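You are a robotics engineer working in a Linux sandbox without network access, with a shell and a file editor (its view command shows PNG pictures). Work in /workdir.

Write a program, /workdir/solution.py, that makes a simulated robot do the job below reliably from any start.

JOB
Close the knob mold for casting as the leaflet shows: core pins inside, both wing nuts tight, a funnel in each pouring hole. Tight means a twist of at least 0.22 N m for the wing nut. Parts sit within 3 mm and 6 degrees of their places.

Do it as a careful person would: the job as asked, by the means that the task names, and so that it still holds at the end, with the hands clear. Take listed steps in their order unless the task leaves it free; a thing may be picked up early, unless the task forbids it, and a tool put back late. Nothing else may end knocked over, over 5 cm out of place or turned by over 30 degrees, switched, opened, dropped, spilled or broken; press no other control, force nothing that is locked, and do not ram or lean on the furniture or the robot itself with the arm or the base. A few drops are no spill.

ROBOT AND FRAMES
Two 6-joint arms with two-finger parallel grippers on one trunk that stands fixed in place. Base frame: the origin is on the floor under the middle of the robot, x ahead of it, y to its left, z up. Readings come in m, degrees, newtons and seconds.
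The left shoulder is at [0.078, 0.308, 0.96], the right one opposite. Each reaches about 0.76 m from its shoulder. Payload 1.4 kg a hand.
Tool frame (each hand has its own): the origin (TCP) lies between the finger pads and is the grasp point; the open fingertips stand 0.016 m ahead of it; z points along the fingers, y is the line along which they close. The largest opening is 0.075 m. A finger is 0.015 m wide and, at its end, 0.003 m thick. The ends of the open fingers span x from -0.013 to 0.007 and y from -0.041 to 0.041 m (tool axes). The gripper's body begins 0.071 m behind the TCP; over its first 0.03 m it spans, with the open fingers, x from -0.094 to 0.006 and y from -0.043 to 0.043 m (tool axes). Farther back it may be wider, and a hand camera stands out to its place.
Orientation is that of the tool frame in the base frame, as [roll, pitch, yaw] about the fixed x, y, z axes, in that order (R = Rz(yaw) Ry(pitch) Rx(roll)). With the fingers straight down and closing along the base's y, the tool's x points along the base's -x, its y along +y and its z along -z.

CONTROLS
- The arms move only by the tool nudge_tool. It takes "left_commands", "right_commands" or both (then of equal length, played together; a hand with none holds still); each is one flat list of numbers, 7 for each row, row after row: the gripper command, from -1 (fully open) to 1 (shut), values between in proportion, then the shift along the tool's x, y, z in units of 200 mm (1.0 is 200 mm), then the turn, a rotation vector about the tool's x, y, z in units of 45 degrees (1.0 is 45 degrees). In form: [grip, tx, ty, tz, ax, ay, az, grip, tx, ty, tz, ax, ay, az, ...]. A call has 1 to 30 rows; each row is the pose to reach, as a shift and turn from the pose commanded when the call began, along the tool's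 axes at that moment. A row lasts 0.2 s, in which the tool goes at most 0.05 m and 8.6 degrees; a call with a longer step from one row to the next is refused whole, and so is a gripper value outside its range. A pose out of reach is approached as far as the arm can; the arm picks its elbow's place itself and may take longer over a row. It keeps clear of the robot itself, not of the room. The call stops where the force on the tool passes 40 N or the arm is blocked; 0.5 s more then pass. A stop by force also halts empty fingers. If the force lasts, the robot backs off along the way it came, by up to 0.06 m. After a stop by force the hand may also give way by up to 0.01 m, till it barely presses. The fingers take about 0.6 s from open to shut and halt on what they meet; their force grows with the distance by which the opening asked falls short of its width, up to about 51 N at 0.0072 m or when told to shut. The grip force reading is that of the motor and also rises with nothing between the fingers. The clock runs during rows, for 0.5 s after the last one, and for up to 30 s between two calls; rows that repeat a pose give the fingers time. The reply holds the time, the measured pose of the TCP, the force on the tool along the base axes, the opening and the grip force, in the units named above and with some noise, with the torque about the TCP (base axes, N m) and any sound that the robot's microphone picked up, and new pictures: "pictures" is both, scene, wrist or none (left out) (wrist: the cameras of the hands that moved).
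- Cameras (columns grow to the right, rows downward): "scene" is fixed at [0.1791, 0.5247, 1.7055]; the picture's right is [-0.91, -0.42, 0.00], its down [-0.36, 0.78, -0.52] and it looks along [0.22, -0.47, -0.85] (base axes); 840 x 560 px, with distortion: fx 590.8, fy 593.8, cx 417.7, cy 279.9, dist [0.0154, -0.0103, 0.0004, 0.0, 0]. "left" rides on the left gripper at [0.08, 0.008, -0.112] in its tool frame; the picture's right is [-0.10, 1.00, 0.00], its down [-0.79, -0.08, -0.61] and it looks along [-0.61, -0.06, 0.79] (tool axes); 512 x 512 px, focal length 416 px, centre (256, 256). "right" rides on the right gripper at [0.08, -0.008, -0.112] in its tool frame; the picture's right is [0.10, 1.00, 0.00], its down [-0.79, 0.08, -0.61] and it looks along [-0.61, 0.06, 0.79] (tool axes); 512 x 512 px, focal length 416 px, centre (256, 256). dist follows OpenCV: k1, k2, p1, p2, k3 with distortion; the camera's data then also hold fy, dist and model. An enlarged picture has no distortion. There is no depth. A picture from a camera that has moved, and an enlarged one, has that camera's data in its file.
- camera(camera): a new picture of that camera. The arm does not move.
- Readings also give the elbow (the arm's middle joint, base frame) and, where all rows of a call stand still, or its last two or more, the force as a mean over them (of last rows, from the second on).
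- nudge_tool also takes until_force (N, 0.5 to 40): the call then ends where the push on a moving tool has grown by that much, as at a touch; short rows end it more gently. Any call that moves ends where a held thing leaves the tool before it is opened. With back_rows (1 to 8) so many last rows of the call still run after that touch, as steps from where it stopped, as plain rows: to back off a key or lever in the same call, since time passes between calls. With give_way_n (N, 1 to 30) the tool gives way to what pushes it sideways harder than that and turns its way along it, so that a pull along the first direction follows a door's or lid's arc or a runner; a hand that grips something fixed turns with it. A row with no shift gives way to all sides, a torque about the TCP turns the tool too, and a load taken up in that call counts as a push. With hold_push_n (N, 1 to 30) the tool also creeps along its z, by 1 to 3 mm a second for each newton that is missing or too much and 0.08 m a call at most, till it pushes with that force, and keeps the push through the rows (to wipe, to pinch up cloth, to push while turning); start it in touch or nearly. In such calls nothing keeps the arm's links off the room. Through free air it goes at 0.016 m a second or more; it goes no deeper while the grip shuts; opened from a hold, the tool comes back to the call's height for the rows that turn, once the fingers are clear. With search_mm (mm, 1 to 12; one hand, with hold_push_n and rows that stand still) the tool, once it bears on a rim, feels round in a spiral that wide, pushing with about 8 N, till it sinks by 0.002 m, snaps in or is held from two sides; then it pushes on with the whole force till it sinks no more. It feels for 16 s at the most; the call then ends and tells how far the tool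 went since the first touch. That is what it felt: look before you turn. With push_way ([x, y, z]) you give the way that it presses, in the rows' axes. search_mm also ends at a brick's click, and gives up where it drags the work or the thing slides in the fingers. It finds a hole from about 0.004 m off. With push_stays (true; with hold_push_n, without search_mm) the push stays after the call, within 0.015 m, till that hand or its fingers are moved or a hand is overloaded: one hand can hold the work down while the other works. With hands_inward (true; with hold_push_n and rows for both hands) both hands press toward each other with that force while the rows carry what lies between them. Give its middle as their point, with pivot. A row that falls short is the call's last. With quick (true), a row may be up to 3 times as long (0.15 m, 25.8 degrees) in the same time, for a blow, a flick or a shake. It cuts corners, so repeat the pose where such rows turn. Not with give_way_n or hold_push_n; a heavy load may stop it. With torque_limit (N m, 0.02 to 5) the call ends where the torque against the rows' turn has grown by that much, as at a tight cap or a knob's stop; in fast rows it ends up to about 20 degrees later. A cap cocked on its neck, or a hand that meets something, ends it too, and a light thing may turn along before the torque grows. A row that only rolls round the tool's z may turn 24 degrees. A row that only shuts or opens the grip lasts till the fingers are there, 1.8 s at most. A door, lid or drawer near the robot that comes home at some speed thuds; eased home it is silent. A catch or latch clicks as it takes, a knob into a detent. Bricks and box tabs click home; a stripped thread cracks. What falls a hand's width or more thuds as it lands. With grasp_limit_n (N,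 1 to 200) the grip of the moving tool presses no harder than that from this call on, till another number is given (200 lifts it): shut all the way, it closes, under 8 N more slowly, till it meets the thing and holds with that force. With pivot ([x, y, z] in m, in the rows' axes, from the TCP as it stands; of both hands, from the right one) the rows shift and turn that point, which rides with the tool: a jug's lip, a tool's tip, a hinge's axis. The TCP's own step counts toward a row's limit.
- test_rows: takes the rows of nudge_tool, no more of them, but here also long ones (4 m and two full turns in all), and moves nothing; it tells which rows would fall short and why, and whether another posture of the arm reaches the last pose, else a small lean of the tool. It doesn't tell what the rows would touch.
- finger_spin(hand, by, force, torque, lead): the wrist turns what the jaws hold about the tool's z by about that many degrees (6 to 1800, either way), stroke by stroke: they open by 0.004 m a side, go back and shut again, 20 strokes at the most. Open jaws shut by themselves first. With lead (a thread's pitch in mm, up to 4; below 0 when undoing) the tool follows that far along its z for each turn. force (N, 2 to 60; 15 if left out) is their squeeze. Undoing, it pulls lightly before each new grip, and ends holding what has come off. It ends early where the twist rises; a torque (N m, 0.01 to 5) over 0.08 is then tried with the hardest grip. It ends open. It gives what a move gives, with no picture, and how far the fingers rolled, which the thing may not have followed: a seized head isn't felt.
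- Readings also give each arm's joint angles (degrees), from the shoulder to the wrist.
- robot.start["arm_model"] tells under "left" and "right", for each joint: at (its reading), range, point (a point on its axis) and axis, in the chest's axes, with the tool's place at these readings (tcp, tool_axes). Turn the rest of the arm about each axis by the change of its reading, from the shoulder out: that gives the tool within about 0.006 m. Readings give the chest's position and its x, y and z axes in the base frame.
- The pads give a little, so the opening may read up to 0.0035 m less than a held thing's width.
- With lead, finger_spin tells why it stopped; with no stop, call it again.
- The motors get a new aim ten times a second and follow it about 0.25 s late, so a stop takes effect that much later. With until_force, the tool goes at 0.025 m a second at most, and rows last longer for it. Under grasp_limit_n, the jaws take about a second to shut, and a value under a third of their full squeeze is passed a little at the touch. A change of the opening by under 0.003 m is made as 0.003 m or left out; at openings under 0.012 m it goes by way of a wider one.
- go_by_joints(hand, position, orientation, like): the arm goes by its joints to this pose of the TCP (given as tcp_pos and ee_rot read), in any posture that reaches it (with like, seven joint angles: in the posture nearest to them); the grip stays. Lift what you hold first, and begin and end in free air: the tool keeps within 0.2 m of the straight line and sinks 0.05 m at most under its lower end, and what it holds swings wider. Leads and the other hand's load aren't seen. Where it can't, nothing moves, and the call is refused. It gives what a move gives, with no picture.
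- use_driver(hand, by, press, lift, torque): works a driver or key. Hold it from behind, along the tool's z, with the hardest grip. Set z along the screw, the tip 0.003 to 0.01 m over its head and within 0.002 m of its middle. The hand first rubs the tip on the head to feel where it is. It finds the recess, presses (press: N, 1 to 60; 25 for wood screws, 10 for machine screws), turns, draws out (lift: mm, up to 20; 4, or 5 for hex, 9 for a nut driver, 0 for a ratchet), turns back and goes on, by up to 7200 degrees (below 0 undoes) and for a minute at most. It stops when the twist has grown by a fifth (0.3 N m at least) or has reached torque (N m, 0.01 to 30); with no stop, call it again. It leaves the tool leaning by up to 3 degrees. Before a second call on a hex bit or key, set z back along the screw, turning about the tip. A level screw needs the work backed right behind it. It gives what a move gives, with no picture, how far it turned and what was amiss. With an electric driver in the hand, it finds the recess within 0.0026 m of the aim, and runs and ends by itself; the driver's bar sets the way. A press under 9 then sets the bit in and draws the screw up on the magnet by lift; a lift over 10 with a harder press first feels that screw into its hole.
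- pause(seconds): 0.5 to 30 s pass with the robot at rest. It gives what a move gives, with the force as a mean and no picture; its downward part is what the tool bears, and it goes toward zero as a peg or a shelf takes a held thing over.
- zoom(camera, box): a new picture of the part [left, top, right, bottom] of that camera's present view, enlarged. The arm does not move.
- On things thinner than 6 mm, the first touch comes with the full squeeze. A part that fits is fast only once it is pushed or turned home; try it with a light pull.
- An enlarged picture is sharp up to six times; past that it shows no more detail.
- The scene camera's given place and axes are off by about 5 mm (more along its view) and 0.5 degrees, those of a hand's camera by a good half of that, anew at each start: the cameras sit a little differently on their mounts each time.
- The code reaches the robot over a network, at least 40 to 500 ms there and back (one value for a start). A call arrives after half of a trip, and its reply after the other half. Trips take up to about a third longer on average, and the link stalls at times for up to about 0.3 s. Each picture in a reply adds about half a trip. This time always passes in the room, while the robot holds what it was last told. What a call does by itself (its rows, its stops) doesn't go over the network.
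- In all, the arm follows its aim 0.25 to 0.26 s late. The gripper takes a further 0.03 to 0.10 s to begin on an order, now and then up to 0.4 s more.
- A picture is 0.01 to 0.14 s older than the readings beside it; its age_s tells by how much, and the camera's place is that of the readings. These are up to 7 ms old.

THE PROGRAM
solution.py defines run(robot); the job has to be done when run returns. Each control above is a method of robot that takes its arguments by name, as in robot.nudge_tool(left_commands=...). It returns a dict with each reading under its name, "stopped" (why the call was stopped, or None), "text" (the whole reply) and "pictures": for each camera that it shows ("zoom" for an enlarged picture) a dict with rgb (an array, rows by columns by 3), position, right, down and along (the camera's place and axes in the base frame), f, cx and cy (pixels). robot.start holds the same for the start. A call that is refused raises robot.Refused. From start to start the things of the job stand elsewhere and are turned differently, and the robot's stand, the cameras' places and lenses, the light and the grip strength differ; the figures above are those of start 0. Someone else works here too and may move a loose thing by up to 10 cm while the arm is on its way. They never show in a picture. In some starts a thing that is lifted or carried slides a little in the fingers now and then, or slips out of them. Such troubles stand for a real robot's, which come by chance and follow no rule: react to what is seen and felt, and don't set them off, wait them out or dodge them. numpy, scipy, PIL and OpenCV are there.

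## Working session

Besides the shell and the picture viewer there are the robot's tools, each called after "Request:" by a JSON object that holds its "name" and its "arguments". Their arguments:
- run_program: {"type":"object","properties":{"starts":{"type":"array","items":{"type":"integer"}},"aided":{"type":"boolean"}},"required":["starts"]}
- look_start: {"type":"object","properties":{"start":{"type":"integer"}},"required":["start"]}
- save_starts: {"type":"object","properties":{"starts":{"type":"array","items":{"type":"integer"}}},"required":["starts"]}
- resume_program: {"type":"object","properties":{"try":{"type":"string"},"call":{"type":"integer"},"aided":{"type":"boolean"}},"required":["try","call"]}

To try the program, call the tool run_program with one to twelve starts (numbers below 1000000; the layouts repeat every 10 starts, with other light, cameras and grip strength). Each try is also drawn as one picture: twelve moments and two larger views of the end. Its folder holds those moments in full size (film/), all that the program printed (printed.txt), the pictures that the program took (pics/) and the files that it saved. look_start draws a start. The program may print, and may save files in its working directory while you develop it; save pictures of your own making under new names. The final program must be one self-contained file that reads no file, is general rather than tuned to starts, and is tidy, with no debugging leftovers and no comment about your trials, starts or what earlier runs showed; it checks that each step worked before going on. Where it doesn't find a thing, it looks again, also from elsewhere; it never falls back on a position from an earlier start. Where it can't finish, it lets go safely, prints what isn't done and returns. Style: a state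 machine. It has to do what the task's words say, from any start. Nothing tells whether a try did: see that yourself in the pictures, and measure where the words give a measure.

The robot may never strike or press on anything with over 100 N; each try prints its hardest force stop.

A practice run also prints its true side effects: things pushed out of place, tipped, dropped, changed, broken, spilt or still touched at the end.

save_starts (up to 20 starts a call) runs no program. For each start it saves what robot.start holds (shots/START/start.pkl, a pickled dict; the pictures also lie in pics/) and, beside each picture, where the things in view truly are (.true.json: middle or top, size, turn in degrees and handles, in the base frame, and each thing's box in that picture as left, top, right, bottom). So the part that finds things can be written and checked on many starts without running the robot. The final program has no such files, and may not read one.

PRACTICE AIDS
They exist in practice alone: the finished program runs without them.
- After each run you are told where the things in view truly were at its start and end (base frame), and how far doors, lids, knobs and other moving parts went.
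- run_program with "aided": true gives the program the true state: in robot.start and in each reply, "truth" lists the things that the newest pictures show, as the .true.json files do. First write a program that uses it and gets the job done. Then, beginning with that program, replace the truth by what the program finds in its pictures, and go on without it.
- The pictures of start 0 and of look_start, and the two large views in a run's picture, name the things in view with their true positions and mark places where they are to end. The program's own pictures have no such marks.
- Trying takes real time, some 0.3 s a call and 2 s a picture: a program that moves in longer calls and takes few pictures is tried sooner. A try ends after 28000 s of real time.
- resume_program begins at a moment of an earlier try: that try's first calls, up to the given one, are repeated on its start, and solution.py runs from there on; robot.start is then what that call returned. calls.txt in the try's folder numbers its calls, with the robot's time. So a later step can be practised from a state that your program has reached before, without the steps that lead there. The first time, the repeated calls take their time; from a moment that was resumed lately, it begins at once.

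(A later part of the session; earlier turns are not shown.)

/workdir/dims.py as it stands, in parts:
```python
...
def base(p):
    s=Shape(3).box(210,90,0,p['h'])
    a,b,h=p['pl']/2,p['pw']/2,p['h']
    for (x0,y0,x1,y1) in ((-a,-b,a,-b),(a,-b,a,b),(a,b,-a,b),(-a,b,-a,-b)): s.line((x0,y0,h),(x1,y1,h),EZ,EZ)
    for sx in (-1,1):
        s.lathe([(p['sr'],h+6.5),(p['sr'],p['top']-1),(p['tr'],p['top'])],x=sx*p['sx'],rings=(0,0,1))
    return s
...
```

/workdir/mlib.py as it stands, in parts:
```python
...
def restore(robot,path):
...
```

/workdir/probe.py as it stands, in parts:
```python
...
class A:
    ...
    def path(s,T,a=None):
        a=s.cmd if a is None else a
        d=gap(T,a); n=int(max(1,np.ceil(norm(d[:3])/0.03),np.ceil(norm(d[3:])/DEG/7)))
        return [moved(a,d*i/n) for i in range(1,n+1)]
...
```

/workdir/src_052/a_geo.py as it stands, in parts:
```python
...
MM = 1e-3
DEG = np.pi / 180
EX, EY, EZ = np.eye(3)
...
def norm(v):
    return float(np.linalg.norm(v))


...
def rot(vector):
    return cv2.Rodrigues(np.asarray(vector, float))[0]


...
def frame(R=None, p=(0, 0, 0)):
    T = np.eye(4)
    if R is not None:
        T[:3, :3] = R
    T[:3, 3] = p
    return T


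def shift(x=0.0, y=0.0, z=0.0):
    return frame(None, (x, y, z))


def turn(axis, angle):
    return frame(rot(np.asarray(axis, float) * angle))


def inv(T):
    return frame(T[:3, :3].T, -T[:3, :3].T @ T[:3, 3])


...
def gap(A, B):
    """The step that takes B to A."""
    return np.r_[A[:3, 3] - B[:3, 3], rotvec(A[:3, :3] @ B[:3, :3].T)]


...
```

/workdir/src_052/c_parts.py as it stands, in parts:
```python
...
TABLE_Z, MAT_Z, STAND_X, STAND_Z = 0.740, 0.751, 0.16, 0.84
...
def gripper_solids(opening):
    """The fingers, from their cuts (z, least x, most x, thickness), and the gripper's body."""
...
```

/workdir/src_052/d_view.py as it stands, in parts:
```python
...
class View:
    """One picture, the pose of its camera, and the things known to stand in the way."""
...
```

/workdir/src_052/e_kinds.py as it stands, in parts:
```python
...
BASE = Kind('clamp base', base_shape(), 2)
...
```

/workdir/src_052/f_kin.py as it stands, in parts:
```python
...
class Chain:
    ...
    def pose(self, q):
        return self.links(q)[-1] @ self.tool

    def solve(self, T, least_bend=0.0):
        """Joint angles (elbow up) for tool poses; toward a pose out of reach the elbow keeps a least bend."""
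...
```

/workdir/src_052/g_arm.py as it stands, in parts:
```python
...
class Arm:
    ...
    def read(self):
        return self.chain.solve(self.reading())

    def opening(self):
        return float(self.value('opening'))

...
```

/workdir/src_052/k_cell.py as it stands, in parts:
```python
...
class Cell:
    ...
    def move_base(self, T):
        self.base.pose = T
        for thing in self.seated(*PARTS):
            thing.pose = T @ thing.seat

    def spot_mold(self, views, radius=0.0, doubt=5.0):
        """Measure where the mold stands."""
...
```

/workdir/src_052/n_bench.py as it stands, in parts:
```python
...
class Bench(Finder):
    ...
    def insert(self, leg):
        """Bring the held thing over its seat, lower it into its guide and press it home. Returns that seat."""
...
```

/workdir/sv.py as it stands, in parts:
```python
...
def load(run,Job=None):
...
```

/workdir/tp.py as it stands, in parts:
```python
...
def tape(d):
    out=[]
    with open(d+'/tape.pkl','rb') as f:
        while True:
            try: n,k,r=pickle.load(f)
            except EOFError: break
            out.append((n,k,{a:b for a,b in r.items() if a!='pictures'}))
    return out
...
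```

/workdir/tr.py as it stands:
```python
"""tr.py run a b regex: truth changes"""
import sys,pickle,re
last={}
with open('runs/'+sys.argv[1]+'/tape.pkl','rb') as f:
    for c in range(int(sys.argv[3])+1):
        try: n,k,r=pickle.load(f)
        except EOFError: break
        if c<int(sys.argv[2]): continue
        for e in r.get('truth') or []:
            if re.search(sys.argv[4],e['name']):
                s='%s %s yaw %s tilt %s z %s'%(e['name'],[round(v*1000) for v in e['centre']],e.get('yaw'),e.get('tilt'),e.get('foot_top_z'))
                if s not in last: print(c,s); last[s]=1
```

```bash
cd /workdir && cat > /tmp/rows.py <<'E'
import pickle,numpy as np,sys
from scipy.spatial.transform import Rotation as Ro
run,a,b=sys.argv[1],int(sys.argv[2]),int(sys.argv[3])
prev=None
with open('runs/%s/tape.pkl'%run,'rb') as f:
    for c in range(b+1):
        n,k,r=pickle.load(f)
        if c>=a and n=='nudge_tool':
            h='left' if 'left_commands' in k else 'right'
            rows=np.reshape(k[h+'_commands'],(-1,7))
            R=Ro.from_euler('xyz',prev[h+'_ee_rot'],degrees=True).as_matrix()
            print(c,'cmd',np.round(rows[-1,1:4]@R.T*200,1),np.round(rows[-1,4:]@R.T*45,1),'got',np.round((np.array(r[h+'_tcp_pos'])-prev[h+'_tcp_pos'])*1000,1),'J',r[h+'_joint angles'] if h+'_joint angles' in r else [x for x in r if 'joint' in x])
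        if 'left_tcp_pos' in r and n not in('camera','zoom'): prev=r
E
python3 /tmp/rows.py 052_start120 874 897; python3 tr.py 052_start120 880 897 'nut|plate' | cut -c1-100
```

```text
874 cmd [ 29.2 -18.5 150.8] [-24.6 -13.   17. ] got [6.1 2.4 7.5] J [42.5, 60.1, 0.0, 43.9, 52.3, 90.0, -64.5]
875 cmd [-10.2  -2.9  32. ] [-1.3  2.   2.2] got [-10.8   2.7  28.3] J [42.7, 60.2, 0.0, 36.4, 61.2, 89.4, -61.2]
878 cmd [ 25.4 164.1   2.6] [-14.4  16.1  78.1] got [ 24.2 157.7  -3.7] J [23.0, 55.1, 0.0, 44.1, 65.2, 89.0, 0.3]
883 cmd [ 8.7  7.2 -3.6] [-12.4  13.2  89.4] got [ 8.6  6.2 -8.1] J [17.3, 54.5, 0.0, 48.4, 70.0, 89.3, 85.3]
884 cmd [ -4.2  -5.4 -27.6] [-0.4  1.2 -0.6] got [ -3.7  -1.5 -23.9] J [17.4, 55.1, 0.0, 52.5, 66.2, 89.0, 85.4]
885 cmd [ 6.4  4.4 14.8] [ 0.2 -1.9 -0.1] got [2.2 1.9 7. ] J [17.2, 54.3, 0.0, 52.5, 66.2, 89.2, 85.3]
886 cmd [ -3.3  -4.7 -13. ] [  2.1  -5.1 -30.2] got [ 5.1 -1.   6.8] J [17.9, 54.5, 0.0, 50.5, 61.9, 88.8, 56.0]
887 cmd [0. 0. 0.] [0. 0. 0.] got [-2.6  1.1 -2.8] J [17.8, 54.5, 0.0, 51.0, 62.1, 88.9, 56.0]
888 cmd [-38.5  23.8 -67.4] [ 7.2 10.8 -0.2] got [ -8.1   2.1 -20.8] J [18.1, 55.9, 0.0, 52.7, 61.6, 89.3, 55.9]
889 cmd [ 7.6 -2.3 13.7] [ 0.  -3.9 -7.2] got [-1.1 -1.3  1.5] J [18.5, 55.9, 0.0, 52.5, 61.1, 89.2, 49.4]
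890 cmd [-0.8 -0.4  0.2] [ 0.6 -1.4 -7.4] got [ 0.6 -4.6  0.5] J [19.1, 55.9, 0.0, 52.4, 59.8, 88.4, 43.7]
891 cmd [-0.5  1.1 -0.1] [ 1.4 -1.6 -7.2] got [-1.   1.5  0.1] J [19.4, 55.7, 0.0, 52.6, 59.1, 88.4, 36.9]
892 cmd [ 0.   0.8 -0. ] [ 0.2 -0.4 -1.7] got [-0.7  0.1 -0.1] J [19.5, 55.5, 0.0, 53.0, 58.9, 88.4, 36.2]
893 cmd [-0.6 -1.1  0.1] [ 0.2 -0.4 -1.9] got [ 0.1 -0.9 -0.2] J [19.6, 55.5, 0.0, 53.0, 58.8, 88.3, 35.3]
894 cmd [-0.3 -0.1  0. ] [ 0.2 -0.4 -1.8] got [-0.6 -0.1  0.1] J [19.7, 55.4, 0.0, 53.1, 58.6, 88.0, 33.2]
895 cmd [-5.3  0.9 -5. ] [ 0.5  0.7 -1.9] got [-0.5 -0.4  0.2] J [19.8, 54.7, 0.0, 54.5, 57.3, 87.8, 31.7]
896 cmd [19.4 -8.1 98.5] [-12.4  -4.8  21.8] got [1.8 3.2 6.3] J [18.6, 51.1, 0.0, 60.1, 54.3, 88.1, 45.7]
897 cmd [-0.3 -3.9 36.8] [-1.3  0.9  2.8] got [-0.2 -3.6 39.5] J [18.7, 50.3, 0.0, 52.8, 62.4, 87.7, 48.4]
880 clamp plate [525, 33, 823] yaw -94.0 tilt 0 z [0.818, 0.828]
880 wing nut [530, 116, 840] yaw -120.0 tilt 0 z [0.828, 0.851]
880 wing nut [521, -48, 839] yaw 98.0 tilt 0 z [0.827, 0.851]
887 wing nut [531, 116, 840] yaw -120.0 tilt 0 z [0.828, 0.851]
887 wing nut [521, -48, 839] yaw 97.0 tilt 0 z [0.827, 0.851]
888 clamp plate [525, 33, 822] yaw -94.0 tilt 0 z [0.816, 0.827]
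888 wing nut [531, 116, 839] yaw -120.0 tilt 0 z [0.828, 0.851]
888 wing nut [521, -48, 838] yaw 97.0 tilt 0 z [0.827, 0.85]
889 clamp plate [525, 33, 822] yaw -94.0 tilt 0 z [0.817, 0.827]
889 wing nut [531, 116, 839] yaw -121.0 tilt 0 z [0.828, 0.851]
889 wing nut [521, -48, 838] yaw 98.0 tilt 0 z [0.827, 0.85]
890 clamp plate [512, 32, 822] yaw -102.0 tilt 0 z [0.817, 0.827]
890 wing nut [530, 113, 839] yaw -131.0 tilt 0 z [0.828, 0.851]
890 wing nut [495, -47, 838] yaw 89.0 tilt 0 z [0.827, 0.85]
892 clamp plate [512, 33, 822] yaw -102.0 tilt 0 z [0.817, 0.827]
894 clamp plate [510, 32, 822] yaw -104.0 tilt 0 z [0.817, 0.827]
894 wing nut [529, 113, 839] yaw -132.0 tilt 0 z [0.828, 0.851]
894 wing nut [491, -47, 838] yaw 88.0 tilt 0 z [0.827, 0.85]
895 clamp plate [507, 32, 822] yaw -106.0 tilt 0 z [0.817, 0.827]
895 wing nut [529, 112, 839] yaw -134.0 tilt 0 z [0.828, 0.851]
895 wing nut [486, -46, 838] yaw 86.0 tilt 0 z [0.827, 0.85]
896 clamp plate [507, 32, 822] yaw -106.0 tilt 0 z [0.817, 0.828]
897 clamp plate [507, 32, 823] yaw -106.0 tilt 0 z [0.818, 0.828]
897 wing nut [529, 112, 840] yaw -134.0 tilt 0 z [0.828, 0.851]
897 wing nut [486, -46, 839] yaw 86.0 tilt 0 z [0.827, 0.851]
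```

```bash
cd /workdir && sed -n 139,185p src/k_cell.py; grep -n "def spot_mold" -A32 src/*.py; grep -h "calib\|learn" runs/052_start120/log.txt | cut -c1-250 | head; for s in 120 121 122 123 124 125 126 127 128 129; do python3 - <<E
import re,numpy as np
v=[]
for l in open('runs/052_start$s/log.txt'):
    m=re.match(r'\[\d+ \d+s\] mold ([\d.]+) \d+ \[(.*)\]',l)
    if m and float(m[1])>0.7: v.append([float(x) for x in m[2].split()])
v=np.array(v); print($s,len(v),np.sqrt((v**2).mean(0)).round(1),np.percentile(np.linalg.norm(v[:,:2],axis=1),[50,90]).round(1))
E
done
```

```text
    def learn(self, arm):
        """Learn where an arm and its camera truly are from pictures of the base."""
        relief = self.relief()
        relief.floor(0.86)
        poses = self.outlooks(arm, self.base.middle(), (0.26, 0.34), relief)
        joints = arm.joints(poses)
        apart = np.full(len(poses), np.inf)
        views, mount, good = [], arm.mount, 0
        choice = np.abs(joints - np.median(joints, 0)).sum(1).argmin()
        while good < 7 and len(views) < good + 4:
            apart = np.minimum(apart, np.linalg.norm((joints - joints[choice]) * (2, 2, 1.5, 1, 1, 0.6), axis=1))
            self.travel(arm, poses[choice], relief)
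            views.append(arm.picture())
            turns = [self.base.pose @ turn(EZ, angle * DEG) for angle in range(-8, 9, 2)]
            T = self.sight_base(views[-1], turns, 0.05 if good < 2 else 0.025)
            if T is not None:
                self.sightings.append((arm, arm.read(), inv(views[-1].pose) @ T))
                self.base.pose, misses = calibrate(self.arms, self.sightings, self.base.pose)
                good = sum(miss < 2 and by is arm for miss, (by, _, _) in zip(misses, self.sightings))
            choice = apart.argmax()
        for view in views:
            view.pose, view.screens = mount, []
        fit = max((fit_pose(views, finger_lines(arm.opening()), shift(*start), spread(3, 0.3), 5 * MM, None, np.eye(4))
                   for start in 4 * MM * np.vstack([np.eye(3), -np.eye(3)])), key=lambda f: f.support)
        arm.mount = shift(*-fit.pose[:3, 3]) @ mount
        self.base.pose, _ = calibrate(self.arms, self.sightings, self.base.pose)
        note(arm.hand, 'mount', fit.support, gap(fit.pose, np.eye(4)), (arm.errors[:6] / DEG).round(1).tolist(), arm.errors[6:], _.round(1).tolist())
        return good >= 4

    def overlook(self, target, relief, distance=0.3, avoid=()):
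        """Bring a camera over a point, as steeply as may be but not from the directions to avoid; returns its arm."""
        options = []
        for arm in self.arms:
            poses = self.outlooks(arm, target, (distance,), relief)
            rays = unit((poses @ arm.mount)[:, :3, 3] - target)
            cost = np.arccos(rays[:, 2]) + 0.3 * np.arccos(-poses[:, 2, 2]) + 0.15 * (arm not in self.working) \
                + 0.05 * np.abs(arm.joints(poses) - arm.read()).sum(1) + 2 * np.maximum(20 * DEG - arm.room(poses), 0)
            for eye in avoid:
                cost += 2 * np.maximum(35 * DEG - np.arccos(np.clip(rays @ unit(eye - target), -1, 1)), 0)
            if len(poses):
                options.append((cost.min(), arm, poses[cost.argmin()]))
        if not options:
            return None
        _, arm, T = min(options, key=lambda option: option[0])
        with suppress(Setback):         # a picture from where the arm has got to will do
            self.travel(arm, T, relief)
        return arm
src/k_cell.py:218:    def spot_mold(self, views, radius=0.0, doubt=5.0):
src/k_cell.py-219-        """Measure where the mold stands."""
src/k_cell.py-220-        shape, start = self.mold(), self.base.pose
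src/k_cell.py-221-        for view in views:
src/k_cell.py-222-            self.screen(view, self.base, *self.seated(PINK, PIN, TEAL, PLATE, FUNNEL))
src/k_cell.py-223-        prior = spread(doubt * np.array([1, 1, 0.6]), doubt * np.array([0.2, 0.2, 0.6]))
src/k_cell.py-224-        starts = [start]
src/k_cell.py-225-        if radius:
src/k_cell.py-226-            turns = [start @ turn(EZ, angle * DEG) for angle in range(-6, 7, 2)]
src/k_cell.py-227-            starts = [T for _, T in search_pose(views[0], shape, turns, radius, keep=2)]
src/k_cell.py-228-        fit = best_of(fit_pose(views, shape, T, prior, min(3, 1 + doubt) * MM) for T in starts)
src/k_cell.py-229-        note('mold', fit.support, fit.count, gap(fit.pose, start), when=fit.support < 0.75 or fit.count < 150 or norm(gap(fit.pose, start)[:3]) > 2.5 * MM)
src/k_cell.py-230-        if fit.support > 0.55:
src/k_cell.py-231-            self.move_base(fit.pose)
src/k_cell.py-232-        for view in views:
src/k_cell.py-233-            self.screen(view)
src/k_cell.py-234-        return fit.support > 0.55
src/k_cell.py-235-
src/k_cell.py-236-    def find_mold(self):
src/k_cell.py-237-        """Look for the mold from above, where it stood and round about; a new place takes a second look.
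src/k_cell.py-238-        Returns the arm that sees it."""
src/k_cell.py-239-        shape, eyes, before = self.mold(), [], self.base.pose
src/k_cell.py-240-        for _ in range(6):
src/k_cell.py-241-            relief = self.relief()
src/k_cell.py-242-            relief.floor(MAT_Z + 0.11)
src/k_cell.py-243-            arm = self.overlook(self.base.middle(), relief, 0.3, eyes)
src/k_cell.py-244-            if arm is None:
src/k_cell.py-245-                break
src/k_cell.py-246-            view = arm.picture()
src/k_cell.py-247-            eyes.append(view.pose[:3, 3])
src/k_cell.py-248-            if self.spot_mold([view], 0.02):
src/k_cell.py-249-                return arm
src/k_cell.py-250-            starts = [shift(x, y) @ before @ turn(EZ, yaw * DEG) for x, y in product((-0.07, 0, 0.07), repeat=2)
120 72 [3.9 4.5 2.7 0.7 0.6 0.6] [4.4 9. ]
121 31 [2.3 2.5 1.3 0.5 0.3 0.8] [2.7 5.3]
122 46 [2.  2.9 1.3 0.6 0.6 0.6] [2.9 4.5]
123 31 [1.8 2.2 1.5 0.4 0.3 0.4] [3.  3.9]
124 24 [2.  1.8 1.8 0.5 0.4 0.4] [2.6 3.5]
125 45 [1.6 2.6 1.9 0.7 0.4 0.5] [2.7 4.4]
126 24 [1.4 2.1 0.9 0.3 0.5 0.2] [2.4 3.4]
127 38 [2.  2.6 1.7 0.8 0.4 0.7] [3.1 4.6]
128 38 [1.5 1.7 0.9 0.5 0.3 0.3] [2.3 3.2]
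129 85 [2.5 1.8 1.7 0.5 0.3 0.4] [1.  6.1]
```

```bash
cd /workdir && for s in 120 121 122 123 124 125 126 127 128 129; do grep -h "mount" runs/052_start$s/log.txt | cut -c1-260; done; sed -n 1,45p runs/052_start120/log.txt | cut -c1-120
```

```text
[20 55s] left mount 0.97 [-0.6 3.8 0.7 0.2 0.6 0.3] [0.0, -0.1, 0.1, 7.2, 0.8, -0.3] [0. 0. -7.1 0. -0.1 0.1] [0.5, 0.6, 0.4, 0.7, 0.5, 0.8, 0.9]
[37 99s] right mount 0.975 [3.1 0.7 3.2 -0.6 0.7 -0.4] [1.6, 0.3, 0.6, 0.0, -0.4, -3.3] [-2.2 2.7 2.9 0.2 -0.1 -0. ] [0.5, 0.6, 0.4, 0.7, 0.5, 0.8, 0.8, 0.8, 0.6, 0.4, 0.7, 0.5, 0.4, 0.4]
[612 1259s] <nudge_tool> {'torque_limit': 0.15} stopped in row 15 (left hand): the torque grew by the amount asked; the commanded pose is now the measured one
[675 1355s] <nudge_tool> {'torque_limit': 0.15} stopped in row 18 (left hand): the torque grew by the amount asked; the commanded pose is now the measured one
[18 53s] left mount 0.968 [-2.2 0.6 1.3 0.6 0.4 0.2] [0.0, 0.1, 0.1, -0.5, 1.7, 1.6] [0. 0. 0.7 -0.3 -0. -0.1] [0.4, 0.4, 0.3, 0.6, 0.2, 0.4, 0.4]
[34 104s] right mount 0.961 [2.4 -3.4 3.1 0.1 0.5 -0.4] [1.5, 0.2, -0.2, -3.4, 1.4, -4.0] [-1.3 1.9 2.2 -0.4 0.1 -0.3] [0.4, 0.4, 0.3, 0.6, 0.1, 0.4, 0.4, 0.4, 0.4, 0.3, 0.5, 0.4, 0.3, 0.4]
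[721 1509s] <nudge_tool> {'torque_limit': 0.15} stopped in row 26 (left hand): the torque grew by the amount asked; the commanded pose is now the measured one
[749 1543s] <nudge_tool> {'torque_limit': 0.15} stopped in row 8 (left hand): the torque grew by the amount asked; the commanded pose is now the measured one
[21 72s] left mount 0.962 [3.2 2.2 0.1 0.3 0.6 0.2] [-0.0, 0.0, -0.1, -1.7, -0.6, -2.0] [-0. 0. -0. 0. -0.2 0.1] [0.4, 0.4, 0.8, 0.5, 0.4, 0.4, 0.6]
[38 129s] right mount 0.966 [1.3 -2. -1.4 -0.3 0.7 -0.3] [-0.9, -0.0, 1.0, 0.2, 0.6, -4.2] [1. 1.3 1.4 0. -0.4 -0.3] [0.4, 0.4, 0.8, 0.5, 0.5, 0.4, 0.6, 0.4, 0.4, 0.4, 0.5, 0.5, 0.8, 0.5]
[939 2264s] <nudge_tool> {'torque_limit': 0.15} stopped in row 13 (left hand): the torque grew by the amount asked; the commanded pose is now the measured one
[1007 2374s] <nudge_tool> {'torque_limit': 0.15} stopped in row 15 (left hand): the torque grew by the amount asked; the commanded pose is now the measured one
[18 58s] left mount 0.959 [-2.7 0.5 4.2 0.7 0.2 0.1] [0.0, -0.4, 0.5, -1.8, 0.7, -0.6] [0. -0. -0.1 -0.4 0.3 0. ] [0.3, 0.5, 0.4, 0.4, 0.3, 0.3, 0.3]
[35 113s] right mount 0.945 [3.3 0.3 2.5 -0.6 0.6 -0.3] [-0.1, 0.1, 0.6, 1.3, 3.8, -2.7] [0.6 3.9 -0.4 0.1 0. -0.2] [0.3, 0.5, 0.4, 0.4, 0.3, 0.3, 0.3, 0.4, 0.3, 0.5, 0.7, 0.4, 0.4, 0.6]
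[454 1097s] <nudge_tool> {'torque_limit': 0.15} stopped in row 24 (left hand): the torque grew by the amount asked; the commanded pose is now the measured one
[485 1144s] <nudge_tool> {'torque_limit': 0.15} stopped in row 9 (left hand): the torque grew by the amount asked; the commanded pose is now the measured one
[17 54s] left mount 0.963 [1.5 0.6 3.1 0.4 0.6 0.5] [0.0, -0.4, 0.9, 0.6, -0.5, 1.4] [0. -0. -1.1 -0. 0.1 -0.1] [0.6, 0.4, 0.9, 0.8, 0.3, 0.5, 0.5]
[34 111s] right mount 0.971 [3.3 -1.1 -1.9 -0.3 0.5 -0.3] [0.3, -0.2, 0.7, -0.7, 0.6, 1.3] [-0.8 0.9 0.5 -0.1 0.1 0.3] [0.6, 0.4, 0.9, 0.8, 0.3, 0.5, 0.5, 0.6, 0.4, 0.3, 0.4, 0.3, 0.6, 0.5]
[500 1192s] <nudge_tool> {'torque_limit': 0.15} stopped in row 9 (left hand): the torque grew by the amount asked; the commanded pose is now the measured one
[539 1251s] <nudge_tool> {'torque_limit': 0.15} stopped in row 9 (right hand): the torque grew by the amount asked; the commanded pose is now the measured one
[19 51s] left mount 0.944 [4.1 1.5 -3.1 0.3 0.5 0.5] [-0.0, 0.3, 0.8, 1.9, -0.0, -3.1] [-0. 0. 1.1 0. -0.1 0.3] [0.6, 0.8, 0.6, 0.6, 0.6, 0.5, 0.5]
[37 107s] right mount 0.973 [1.1 1.8 -0.1 -0.7 0.6 -0.4] [1.4, -0.7, 1.1, -1.0, 2.7, -0.5] [-1.5 3.5 -0.4 0.2 -0.1 0.1] [0.7, 0.8, 0.6, 0.6, 0.6, 0.5, 0.5, 0.4, 0.4, 0.8, 0.3, 0.4, 0.5, 0.3]
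[573 1421s] <nudge_tool> {'torque_limit': 0.15} stopped in row 11 (left hand): the torque grew by the amount asked; the commanded pose is now the measured one
[610 1487s] <nudge_tool> {'torque_limit': 0.15} stopped in row 9 (left hand): the torque grew by the amount asked; the commanded pose is now the measured one
[17 50s] left mount 0.974 [0.9 -2.7 0.9 0.5 0.6 0.6] [-0.0, -0.3, -0.0, -1.6, 0.6, -2.9] [0. -0. -0.7 -0.1 -0. 0.3] [0.3, 0.5, 0.6, 0.5, 0.7, 0.7, 0.5]
[34 108s] right mount 0.975 [0.9 1.5 1.5 -0.7 0.8 -0.3] [-0.3, 0.4, -0.1, -0.6, 0.5, -2.0] [0.4 1.6 0.3 0.3 -0.3 0. ] [0.3, 0.5, 0.6, 0.5, 0.7, 0.7, 0.5, 0.2, 0.6, 0.4, 0.6, 0.6, 0.5, 0.6]
[469 1035s] <nudge_tool> {'torque_limit': 0.15} stopped in row 13 (left hand): the torque grew by the amount asked; the commanded pose is now the measured one
[490 1067s] <nudge_tool> {'torque_limit': 0.15} stopped in row 9 (left hand): the torque grew by the amount asked; the commanded pose is now the measured one
[18 49s] left mount 0.968 [2.9 2.4 -1.9 0.4 0.4 0.3] [-0.0, -0.4, 1.5, 4.1, 1.7, -2.7] [-0. 0. -2.7 -0.2 0.1 0.2] [0.9, 0.9, 0.8, 0.7, 0.8, 0.6, 0.8]
[37 106s] right mount 0.965 [2.2 0.7 0.5 -0.6 0.5 -0.3] [2.0, 0.1, 0.8, -2.1, 1.2, 0.6] [-2.4 2.3 2.5 0.1 -0. 0.1] [0.9, 0.9, 0.8, 0.7, 0.8, 0.6, 0.8, 0.7, 0.8, 1.2, 0.6, 0.9, 0.6, 0.8]
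[451 1038s] <nudge_tool> {'torque_limit': 0.15} stopped in row 19 (left hand): the torque grew by the amount asked; the commanded pose is now the measured one
[469 1065s] <nudge_tool> {'torque_limit': 0.15} stopped in row 10 (left hand): the torque grew by the amount asked; the commanded pose is now the measured one
[17 53s] left mount 0.966 [-1.2 -1.4 1.8 0.5 0.4 0.3] [-0.0, -0.7, -0.1, -0.3, -1.1, -1.1] [0. -0. -2.9 -0. 0.1 0. ] [0.5, 0.5, 0.8, 0.6, 0.6, 0.7, 1.2]
[37 115s] right mount 0.976 [-0.4 1.2 3. -0.7 0.4 -0.3] [-0.3, 0.6, 0.0, -0.4, 0.3, -0.6] [-0.4 0.9 1.1 0.4 0. -0. ] [0.5, 0.5, 0.8, 0.6, 0.6, 0.7, 1.2, 0.2, 0.5, 0.7, 0.5, 0.9, 0.3, 0.5]
[509 1144s] <nudge_tool> {'torque_limit': 0.15} stopped in row 18 (left hand): the torque grew by the amount asked; the commanded pose is now the measured one
[527 1175s] <nudge_tool> {'torque_limit': 0.15} stopped in row 10 (left hand): the torque grew by the amount asked; the commanded pose is now the measured one
[17 56s] left mount 0.964 [-3.2 0. 0.9 0.4 -0. 0.3] [0.0, 0.3, 2.0, 2.1, 0.6, -0.7] [0. 0. 5. -0.3 0.5 0.6] [1.2, 0.8, 1.4, 0.9, 0.3, 0.6, 0.7]
[37 119s] right mount 0.928 [3.3 1.8 3.7 -0.5 0.7 -0.7] [0.7, 0.5, 0.2, 0.6, -0.7, 0.7] [-1.3 0.4 1.9 -0.1 -0.2 0.3] [1.2, 0.8, 1.4, 0.9, 0.3, 0.6, 0.8, 0.2, 0.4, 0.6, 0.3, 0.3, 0.6, 0.3]
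[848 1945s] <nudge_tool> {'torque_limit': 0.15} stopped in row 19 (left hand): the torque grew by the amount asked; the commanded pose is now the measured one
[868 1978s] <nudge_tool> {'torque_limit': 0.15} stopped in row 12 (left hand): the torque grew by the amount asked; the commanded pose is now the measured one
[0 0s] >> CALIBRATE
[3 9s] sight (0.32, 433)
[3 9s] sight (0.42, 439)
[5 13s] sight (0.9, 511)
[9 26s] sight (0.95, 534)
[11 32s] sight (1.0, 509)
[14 40s] sight (0.96, 504)
[16 44s] sight (0.91, 525)
[18 50s] sight (0.98, 479)
[20 55s] sight (0.91, 533)
[20 55s] left mount 0.97 [-0.6 3.8 0.7 0.2 0.6 0.3] [0.0, -0.1, 0.1, 7.2, 0.8, -0.3] [0. 0. -7.1 0. -0.1 0.1] [0.5, 0.6,
[24 68s] sight (0.77, 513)
[24 68s] sight (0.84, 520)
[26 74s] sight (0.94, 427)
[28 78s] sight (0.91, 587)
[30 82s] sight (0.94, 582)
[33 91s] sight (0.95, 487)
[35 95s] sight (0.93, 543)
[37 99s] sight (0.86, 611)
[37 99s] right mount 0.975 [3.1 0.7 3.2 -0.6 0.7 -0.4] [1.6, 0.3, 0.6, 0.0, -0.4, -3.3] [-2.2 2.7 2.9 0.2 -0.1 -0. ] [0.
[37 99s] >> SURVEY
[55 133s] leaflet 0.27 0.244 -0.11 6
[55 133s] block pink mold half 0.999 1
[55 133s] colour pink mold half 1
[55 133s] block teal mold half 1 0.967
[55 133s] colour teal mold half 1
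[55 133s] block clamp plate 0.34 0.633
[55 133s] block clamp plate 0.994 0.574
[55 133s] colour clamp plate 0.917
[55 133s] block clamp plate 0.519 0.846
[55 133s] block clamp plate 0.553 0.512
[55 133s] block clamp plate 0.389 0.744
[55 133s] block clamp plate 0.475 0.84
[55 133s] block clamp plate 0.392 0.744
[55 133s] block clamp plate 0.735 0.695
[55 133s] block clamp plate 0.318 0.315
[55 133s] block clamp plate 0.619 0.525
[55 133s] block clamp plate 0.48 0.852
[55 133s] block clamp plate 0.292 0.647
[55 133s] block clamp plate 0.994 0.574
[55 133s] block clamp plate 0.5 0.784
[55 133s] block clamp plate 0.529 0.636
[55 133s] block clamp plate 0.313 0.51
[55 133s] block clamp plate 0.773 0.917
[55 133s] colour clamp plate 0.458
```

```bash
cd /workdir && cat mlib.py | head -60; cat src/f_kin.py | head -70; ls runs/052_start120/*.pkl | tr '\n' ' '
```

```text
def save(cell,tag):
    st={'arms':[{k:v for k,v in a.__dict__.items() if k in('errors','mount','aim','friction','aim_gain','grip')} for a in cell.arms],
        'load':[(cell.things.index(a.load[0]),a.load[1]) if a.load else None for a in cell.arms],'working':[a in cell.working for a in cell.arms],
        'things':[(t.kind.name,t.pose,t.seat) for t in cell.things],'calls':_T['calls'],'start':{k:v for k,v in cell.robot.start.items()} if not _T.get('saved') else None,
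        'job':{k:v for k,v in cell.__dict__.items() if k in('lost_at','tight','doubted','audited','setbacks','rounds')},'run_in':[cell.things.index(t) for t in cell.run_in if t in cell.things],
        'grasped':[(cell.arms.index(a),T) for a,T in cell.grasped]}
    if st['start']: pickle.dump(st['start'],open('state_start.pkl','wb')); _T['saved']=True
    st['start']=None; pickle.dump(st,open(f'state_{tag}.pkl','wb'))
def restore(robot,path):
    import os
    st=pickle.load(open(path,'rb')); now=robot.start; robot.start=st['start'] or pickle.load(open(os.path.dirname(path)+'/state_start.pkl','rb')); cell=Job(robot); cell.things=[]
    K={k.name:k for k in (PINK,TEAL,PLATE,PIN,FUNNEL,NUT,BASE,BOARD,LEAFLET)}
    for n,p,s in st['things']: t=Thing(K[n],p); t.seat=s; cell.things.append(t)
    cell.base=[t for t in cell.things if t.kind is BASE][0]; cell.board=[t for t in cell.things if t.kind is BOARD][0]
    cell.leaflet=[t for t in cell.things if t.kind is LEAFLET][0]; keep=cell.leaflet.pose; cell.place_board(cell.board.pose); cell.leaflet.pose=keep
    for a,d,l in zip(cell.arms,st['arms'],st['load']): a.__dict__.update(d); a.aim=a.aim-d.get('droop',0); a.reply=now; a.load=(cell.things[l[0]],l[1]) if l else None
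    cell.working={a for a,w in zip(cell.arms,st['working']) if w}; _T['calls']=st['calls']
    cell.__dict__.update(st.get('job',{})); cell.run_in={cell.things[i] for i in st.get('run_in',[])}; cell.grasped=[(cell.arms[i],T) for i,T in st.get('grasped',[])]
    return cell


# ---------------------------------------------------------------- arm kinematics

class Chain:
    """The six joints of one arm, in radians and in the base frame."""

    USED = [0, 1, 3, 4, 5, 6]
    LEAST_BEND = 22 * DEG       # the arm doesn't follow its aim well with a straighter elbow
    MOST_SWAY = 58 * DEG        # or with the hand bent farther to the side

    def __init__(self, start, hand):
        model = start['arm_model'][hand]
        chest = frame(np.array(start['chest axes'], float).T, start['chest position'])
        self.at = np.array(model['at'])[self.USED] * DEG
        self.range = np.array(model['range'])[self.USED] * DEG
        self.points = apply(chest, np.array(model['point'])[self.USED])
        self.axes = unit(np.array(model['axis'])[self.USED] @ chest[:3, :3].T)
        self.twists = np.zeros((6, 4, 4))
        self.twists[:, :3, :3] = np.cross(np.eye(3), self.axes[:, None])
        self.twists[:, :3, 3] = np.cross(self.points, self.axes)
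        U, _, V = np.linalg.svd(np.array(model['tool_axes'], float).T)
        self.tool = chest @ frame(U @ V, model['tcp'])
        foot, shoulder, elbow, wrist = self.points[:4]
        self.foot = np.array([foot[0], foot[1], shoulder[2]])
        self.lead = norm((shoulder - foot)[:2])
        self.upper, self.fore = norm(elbow - shoulder), norm(wrist - elbow)
        cross = self.points[4] + self.axes[4] * np.dot(self.points[5] - self.points[4], self.axes[4])
        self.neck = norm(cross - wrist)
        self.cross = apply(inv(self.tool), cross)
        self.signs = np.array([np.sign(self.axes[0][2]), 1, 1, 1, 0, -np.sign(self.axes[5] @ self.tool[:3, 2])])
        self.signs[4] = np.sign(self.axes[4] @ np.cross(self.tool[:3, 2], self.axes[3]))
        self.zero = np.zeros(6)
        self.zero = wrap(self.at - self.solve(self.tool))
        self.range[4] = np.clip(self.range[4], self.zero[4] - self.MOST_SWAY, self.zero[4] + self.MOST_SWAY)
        self.limits = self.range.T + ((4 * DEG,), (-4 * DEG,))
        self.limits[0, 2] = self.zero[2] + self.LEAST_BEND

    def links(self, q):
        """How each joint's link has moved from where the model has it."""
        angle = (q - self.at)[..., None, None]
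        turns = np.eye(4) + np.sin(angle) * self.twists + (1 - np.cos(angle)) * (self.twists @ self.twists)
        return list(accumulate(np.moveaxis(turns, -3, 0), np.matmul))

    def pose(self, q):
        return self.links(q)[-1] @ self.tool

    def solve(self, T, least_bend=0.0):
        """Joint angles (elbow up) for tool poses; toward a pose out of reach the elbow keeps a least bend."""
        x, z = T[..., :3, 0], T[..., :3, 2]
        cross = T[..., :3, :3] @ self.cross + T[..., :3, 3] - self.foot
        bearing = np.arctan2(cross[..., 1], cross[..., 0])
        out = np.stack([np.cos(bearing), np.sin(bearing), 0 * bearing], -1)
        side = np.cross(EZ, out)
        lean = np.arcsin(np.clip((z * side).sum(-1), -1, 1))
        dip = np.arctan2((z * out).sum(-1), z[..., 2]) % (2 * np.pi)
        r = (cross * out).sum(-1) - self.neck * np.sin(dip) - self.lead
        h = cross[..., 2] - self.neck * np.cos(dip)
        fold = (r * r + h * h - self.upper ** 2 - self.fore ** 2) / (2 * self.upper * self.fore)
        bend = np.arccos(np.clip(fold, -1, np.cos(least_bend)))
        lift = np.arctan2(r, h) - np.arctan2(self.fore * np.sin(bend), self.upper + self.fore * np.cos(bend))
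        back = unit(np.cross(side, z))
        roll = np.arctan2((np.cross(x, back) * z).sum(-1), (x * back).sum(-1))
        return np.stack([bearing, lift, bend, dip - lift - bend, lean, roll], -1) * self.signs + self.zero

    def room(self, q):
        """How far (radians) the tightest joint is from its limit; a straight elbow counts as a limit."""
        room = np.minimum(q - self.range[:, 0], self.range[:, 1] - q).min(-1)
        return np.minimum(room, q[..., 2] - self.zero[2] - self.LEAST_BEND - DEG)

runs/052_start120/state_c100.pkl runs/052_start120/state_c1001.pkl runs/052_start120/state_c1050.pkl runs/052_start120/state_c1070.pkl runs/052_start120/state_c1075.pkl runs/052_start120/state_c1099.pkl runs/052_start120/state_c1107.pkl runs/052_start120/state_c124.pkl runs/052_start120/state_c196.pkl runs/052_start120/state_c220.pkl runs/052_start120/state_c222.pkl runs/052_start120/state_c273.pkl runs/052_start120/state_c304.pkl runs/052_start120/state_c308.pkl runs/052_start120/state_c317.pkl runs/052_start120/state_c319.pkl runs/052_start120/state_c350.pkl runs/052_start120/state_c366.pkl runs/052_start120/state_c400.pkl runs/052_start120/state_c429.pkl runs/052_start120/state_c448.pkl runs/052_start120/state_c496.pkl runs/052_start120/state_c520.pkl runs/052_start120/state_c538.pkl runs/052_start120/state_c558.pkl runs/052_start120/state_c563.pkl runs/052_start120/state_c584.pkl runs/052_start120/state_c592.pkl runs/052_start120/state_c904.pkl runs/052_start120/state_c922.pkl runs/052_start120/state_c957.pkl runs/052_start120/state_c965.pkl runs/052_start120/state_start.pkl runs/052_start120/tape.pkl 
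```

```bash
cd /workdir && cat > /tmp/bl.py <<'E'
import sys; sys.path.insert(0,'/workdir')
from off import *
import pickle
S.note=lambda *w,**k: None
run,state,a,b=sys.argv[1],int(sys.argv[2]),int(sys.argv[3]),int(sys.argv[4])
f=open('runs/%s/tape.pkl'%run,'rb'); last=None; base=None; job=None; side={'left':np.zeros(6),'right':np.zeros(6)}; prevq={}
for c in range(b+1):
    n,k,r=pickle.load(f)
    for e in r.get('truth') or []:
        if e['name']=='clamp base': base=e
    if 'left_tcp_pos' in r and n not in('camera','zoom'):
        last=r
        for h in side:
            q=np.array(r[h+'_joint angles'])[[0,1,3,4,5,6]]
            if h in prevq: d=q-prevq[h]; side[h]=np.where(abs(d)>0.25,d,side[h])
            prevq[h]=q
    if c<a or n!='camera': continue
    if job is None:
        rb=R(); rb.start=last; job=restore(rb,'runs/%s/state_c%d.pkl'%(run,state)); ref=job.base.pose.copy()
    arm=[x for x in job.arms if x.hand==k['camera']][0]; arm.reply=last
    p=list(r['pictures'].values())[0]; p['rgb']=cv2.imdecode(p['rgb'],-1)
    view=View(p,arm.pose()@arm.mount); view.screens.append((arm,gripper_solids(arm.opening()),arm.pose(),MM))
    T=shift(*base['centre'][:2],MAT_Z)@turn(EZ,base['yaw']*DEG); T=min(T@BASE.twins,key=lambda P:norm(gap(P,ref)[3:]))
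    job.move_base(ref)
    if not job.spot_mold([view],0.02): continue
    seen=job.base.pose
    trueTool=T@inv(seen)@arm.pose()
    dq=(arm.chain.solve(inv(shift(*arm.errors[6:9]))@trueTool@frame(rot(-arm.errors[9:])))-arm.read()-arm.errors[:6])/DEG
    print(c,arm.hand[0],'q',prevq[arm.hand].round().astype(int),'d',side[arm.hand].round().astype(int),'dq',dq.round(1),'dp',(gap(trueTool,arm.pose())[:3]/MM).round(1))
E
OMP_NUM_THREADS=1 python3 /tmp/bl.py 052_start120 592 590 866 2>&1 | tail -50
```

```text
591 l q [35 55 45 50 88 42] d [-4 -2  4  1 -1 42] dq [  0.8   7.5 -13.5   5.9   0.1  -0.3] dp [  8.5 -14.4  -3.4]
596 l q [22 55 42 67 89  0] d [-13  -1  -3  -1   1 -42] dq [ 1.1  4.9 -8.3  2.4 -0.6 -0.3] dp [  9.4 -15.1  -4.6]
605 l q [19 54 42 70 89 42] d [ -8  -2   2  -4   0 120] dq [ 1.5  5.6 -9.8  3.2 -0.2 -0.6] dp [  9.6 -16.3  -3.7]
608 l q [38 54 47 45 89  0] d [ 19  -2   5 -24   0 -42] dq [  0.5   6.3 -11.1   4.5  -0.2  -0.9] dp [  9.8 -12.4  -2.9]
622 l q [ 43  61  34  63  90 -80] d [ 0  5  0 14 -1 18] dq [ 0.1  2.2 -3.4  0.6 -0.5 -2. ] dp [ 4.5 -7.  -3.4]
627 l q [23 55 44 65 89  0] d [-20  -6  10   2  -1  80] dq [  1.1   5.9 -10.2   3.4  -0.6  -1.1] dp [ 11.  -15.1  -4.5]
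637 l q [19 54 43 69 89 42] d [ -8  -2   6  -3   0 119] dq [ 1.3  5.5 -9.7  3.3 -0.1 -0.3] dp [  9.9 -15.2  -3.3]
640 l q [38 54 47 45 90  0] d [ 19  -2   4 -24   1 -41] dq [  0.3   6.9 -12.4   5.4  -0.2  -0.6] dp [ 10.6 -11.5  -2.5]
663 l q [38 55 44 50 88 12] d [-1 -2 -6  7  0 17] dq [  0.4   7.7 -14.2   6.8  -0.5  -1. ] dp [  7.6 -11.6  -1.7]
665 l q [38 55 44 51 88 12] d [-1 -2  0  7  0 17] dq [  0.4   8.1 -15.3   7.3  -0.6  -1. ] dp [  8.5 -12.1  -0.2]
668 l q [22 56 42 67 89  0] d [-16   1  -2  16   1 -12] dq [  0.8   6.3 -10.9   3.9  -1.1  -1.2] dp [ 10.8 -13.5  -5.2]
670 l q [22 56 43 66 89  0] d [-16   1   1   0   1 -12] dq [  0.7   6.5 -11.4   4.2  -1.2  -1.1] dp [ 11.5 -13.4  -4.8]
684 l q [ 27  58  42  74  90 -80] d [  0   4 -16  10   0  17] dq [  0.3   8.2 -14.9   6.3  -1.2  -1.4] dp [ 12.9 -12.2  -5.1]
687 l q [38 56 47 46 89  0] d [ 12  -2   5 -28  -1  80] dq [  0.1   6.6 -12.    5.3  -0.7  -1.1] dp [10.3 -9.9 -2.5]
723 l q [ 42  62  36  63  91 -78] d [ -1   2 -13  10   0  18] dq [-0.   3.6 -6.1  2.  -0.6 -1.9] dp [ 6.6 -7.3 -3.4]
726 l q [23 54 46 64 89  0] d [-19  -7  10   1  -2  78] dq [  0.8   6.7 -11.6   4.2  -1.   -1.4] dp [ 12.8 -14.2  -4.6]
762 l q [ 26  57  45  73  89 -79] d [  0   4 -14  10   0  18] dq [  0.9   8.4 -16.1   7.1   0.4  -1. ] dp [ 14.7 -13.7  -0.5]
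767 l q [38 57 44 48 89  0] d [ 12   0   0 -25   0  79] dq [  0.2   7.9 -14.9   7.5  -0.6  -1.2] dp [ 8.5 -9.2 -2.2]
780 l q [ 43  60  36  59  90 -59] d [ 0 -1 -5  6  0  1] dq [ -0.1  10.4 -19.9   9.8  -0.5  -1.2] dp [ 8.3 -7.2 -2.7]
783 l q [23 56 44 65 89  0] d [-20  -5   8   6  -1  59] dq [  0.6   6.8 -11.9   4.6  -1.6  -1.5] dp [ 11.7 -13.4  -4.2]
820 l q [ 26  57  44  73  90 -80] d [  0   4 -15  10   0  18] dq [  0.5   7.6 -14.3   5.9  -1.   -1.4] dp [ 14.3 -13.6  -1.9]
823 l q [38 57 44 49 88  0] d [ 12   4   0 -25  -2  80] dq [  0.2  15.2 -29.9  15.7  -0.2  -0.4] dp [ 10.5 -10.3  -0.7]
838 l q [ 43  61  36  58  89 -60] d [-1  0 -3  4 -1  0] dq [ -0.1  11.6 -22.3  11.6  -0.5  -1. ] dp [ 8.2 -7.2 -3.3]
841 l q [23 54 47 62 89  0] d [-20  -8  11   3   0  60] dq [  0.6   6.9 -12.3   5.   -1.5  -1.5] dp [ 12.4 -13.6  -3.3]
859 l q [18 49 55 61 87 51] d [-1 -4 -1  4  0 17] dq [  1.    6.8 -11.8   4.7  -0.8  -0.8] dp [ 14.6 -15.2  -1.9]
862 l q [38 57 43 49 89  0] d [ 20   8 -12 -12   2 -51] dq [  0.1   7.2 -15.    5.7  -0.9  -1.3] dp [ 15.3 -13.8   7.8]
864 l q [38 57 44 49 89  0] d [ 20   8   1   0   2 -51] dq [  0.1  12.1 -23.5  12.3  -0.6  -0.7] dp [  9.8 -10.   -1.3]
```

```bash
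cd /workdir && awk -F'[][ ]' '$2>=196 && $2<=350' runs/052_start120/log.txt | grep -v "block\|colour\|hover\|level" | cut -c1-220 | head -90
```

```text
[196 370s] mold 0.728 940 [0.8 1.1 0.7 0.1 0. 0.2]
[196 370s] PLACED core pin 1 0.966 100 [-0.9 0.2 -0.5 0.3 1.2 0. ]
[196 370s] >> CHOOSE
[196 370s] plan core pin left 2.36 True w 0.012 lean put 35.3 part tilt 0.3
[196 370s] >> TAKE
[198 374s] spot core pin 0.923 145 [5.8 -0.9 1.6 0.1 0.1 -0.1]
[198 374s] approach [5.8 -1. 1.6 0.1 0.1 -0. ] lean 34.4
[200 376s] straddle False [-0.1 0.6 0.6 0.1 -0. 0.3] [2.9, -1.9, 0.6]
[201 377s] closed 0.0103 50.9 [-0.5 0.8 0.3 0.1 -0. 0.3]
[203 378s] >> INSERT
[207 383s] mold 0.872 901 [-3.9 1.7 -3. 0.1 0.1 0. ]
[214 391s] down [0.1 -0.9 1.5 -0.2 -0.4 -0.2] [1.4, 1.0, 1.4]
[215 392s] seat [0.5 -1. -0.9 -0.1 -0.2 0. ] [-5.3, 4.2, 2.9]
[220 395s] PLACED core pin 1 0.948 95 [-0.2 -0.3 0.2 0.3 1.1 -0. ]
[220 395s] >> CHOOSE
[220 395s] plan teal mold half left 2.81 True w 0.056 lean put 27.7 part tilt 0.393
[220 395s] >> TAKE
[222 400s] spot teal mold half 0.564 263 [18.4 -7.8 3.1 1.4 0.1 -0.5]
[222 400s] approach [18.4 -8.1 3.1 1.4 0.1 -0.5] lean 27.1
[222 400s] >> CHOOSE
[222 400s] plan teal mold half left 3.47 True w 0.056 lean put 35 part tilt 0.393
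[222 400s] >> TAKE
[224 403s] spot teal mold half 1 163 [-9.5 7. 0.2 -0.9 -0. 0.4]
[224 403s] approach [-9.5 7.3 0.2 -0.9 -0. 0.4] lean 34.9
[228 407s] straddle False [1.5 -0.1 0.7 -0. -0.1 0. ] [5.8, 0.3, 0.4]
[229 409s] closed 0.0555 51.0 [-0.9 -1.1 -1.7 -0.5 0.3 -0.4]
[231 410s] load 0.875 239 3.58 [3.5 0.3 -0.5 -0.5 0.2 -0.8]
[231 410s] >> INSERT
[237 420s] mold 0.686 186 [1.6 -0.9 -0. -0. -0.1 -0. ]
[240 425s] down [3.7 -2.1 4. -0.2 -0.5 0.2] [1.7, 1.8, 4.3]
[241 425s] seen [3.4 -2.2 4.7 0.1 -0.3 0.3]
[244 430s] down [1.8 -1.3 4.6 -0.2 -0.3 -0. ] [1.2, 0.7, 3.4]
[245 430s] seen [1.8 -1.3 4.8 0.2 -0.1 0.1]
[248 435s] down [0.9 -1.1 3.8 0.1 -0.3 0.1] [0.2, 2.1, 3.0]
[249 435s] seen [1.3 -1.3 4.5 -0.4 -0.4 0.3]
[252 440s] down [1.8 -0. 3.8 -0.1 -0.5 0.1] [-1.7, 1.8, 3.9]
[253 440s] seen [1.8 0.8 4.9 0. -0.6 0.3]
[260 449s] mold 0.605 185 [1.4 -0.5 -0.2 -0.1 -0.2 0.1]
[262 452s] mold 0.653 187 [0.1 0.1 0. -0. -0.1 -0.4]
[264 455s] mold 0.591 186 [-0.1 -0.2 0. 0. 0. -0. ]
[265 457s] down [-0. -0.5 1.1 -0.1 -0.2 -0.3] [0.4, 0.1, -0.1]
[266 458s] seat [-0.3 -0.6 -0.5 -0.1 -0.1 -0.2] [-0.9, 0.8, 3.2]
[271 468s] mold 0.921 392 [3.4 4. 0.1 -0. 0.5 0.1]
[271 468s] PLACED teal mold half 1 0.981 210 [0.1 -0.4 -0. 0. -0. 0.3]
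[273 472s] mold 0.929 453 [-4. -2.6 0.9 0. -0.1 -0.2]
[273 472s] PLACED teal mold half 2 0.99 454 [0.1 -0.5 -0.2 0. 0. 0.3]
[273 472s] >> CHOOSE
[273 472s] >> PUSH
[273 472s] SETBACK PUSH there is no way to take the clamp plate
[273 472s] >> RECOVER
[273 472s] >> CHOOSE
[273 472s] >> SEARCH
[304 602s] found [(' nut', 386, 70, 760, 90), (' nut', 552, 193, 759, 92), ('nnel', 359, -264, 766, 1), ('nnel', 402, -191, 773, 0), ('late', 627, -153, 759, 2)]
[304 602s] >> CHOOSE
[304 602s] >> PUSH
[304 602s] SETBACK PUSH there is no way to take the clamp plate
[304 602s] >> RECOVER
[304 602s] >> CHOOSE
[304 602s] >> SEARCH
[308 620s] found [(' nut', 386, 70, 760, 90), (' nut', 552, 193, 759, 92), ('nnel', 359, -264, 766, 1), ('nnel', 402, -191, 773, 0), ('late', 626, -135, 763, 0)]
[308 620s] >> CHOOSE
[308 620s] >> PUSH
[310 641s] push clamp plate right [626.0, -135.0, 763.0] [-29. -1.1 0. 0. 0. 0. ] 32
[311 641s] spot clamp plate 0.945 226 [0.6 -2.7 0.3 -0.1 0.2 -0.6]
[317 649s] >> CHOOSE
[317 649s] >> SEARCH
[319 652s] found [(' nut', 386, 70, 760, 90), (' nut', 552, 193, 759, 92), ('nnel', 359, -264, 766, 1), ('nnel', 402, -191, 773, 0), ('late', 610, -139, 762, 0)]
[319 652s] >> CHOOSE
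[319 652s] plan clamp plate right 4.62 True w 0.05 lean put 29.5 part tilt 0.18
[319 652s] >> TAKE
[322 662s] spot clamp plate 1 184 [-1.1 3.6 1.6 -0.2 -0.3 0.4]
[322 662s] approach [-1.1 3.6 1.6 -0.2 -0.3 0.4] lean 29.2
[325 666s] straddle True [0.8 0.7 0.1 -0.2 0. -0.1] [-5.2, -2.0, 1.6]
[326 667s] closed 0.0498 51.3 [1.4 1. 0.1 -0.1 -0.2 -0.1]
[328 668s] load 0.984 193 1.33 [-0.4 -0.3 0.8 0.1 -0.2 0.1]
[328 668s] >> INSERT
[331 674s] mold 1 51 [-0.3 4. 0.1 -0.4 0.1 -0.1]
[334 678s] mold 0 0 [0. 0. 0. 0. 0. 0.]
[334 678s] mold 0 0 [-0.51 -0.05 -0.75 0. -0. -1.6 ]
[336 681s] mold 0 0 [0. 0. 0. 0. 0. 0.]
[336 681s] mold 0 0 [-0.51 -0.05 -0.75 0. -0. -1.6 ]
[338 684s] mold 0 0 [0. 0. 0. 0. 0. 0.]
[338 684s] mold 0 0 [-0.51 -0.05 -0.75 0. -0. -1.6 ]
[339 686s] down [-0.2 0.3 14.3 0.1 0.2 -0. ] [0.6, -1.2, 0.9]
[340 687s] seat [0.6 0.9 8.2 0.2 0. 0. ] [0.9, 0.7, 1.7]
[345 693s] mold 0.84 378 [0.8 -1. 4.7 0.5 -0.6 0.4]
[345 693s] PLACED clamp plate 1 0.973 182 [-0. -0.8 -1.1 -1.3 0.9 -0.3]
[350 709s] mold 0.947 259 [-0.6 -1.9 -5.5 0. 0.2 -0.2]
[350 709s] PLACED clamp plate 2 0.816 407 [0.2 -0.6 -0. -0. -0. -0.1]
[350 709s] >> CHOOSE
```

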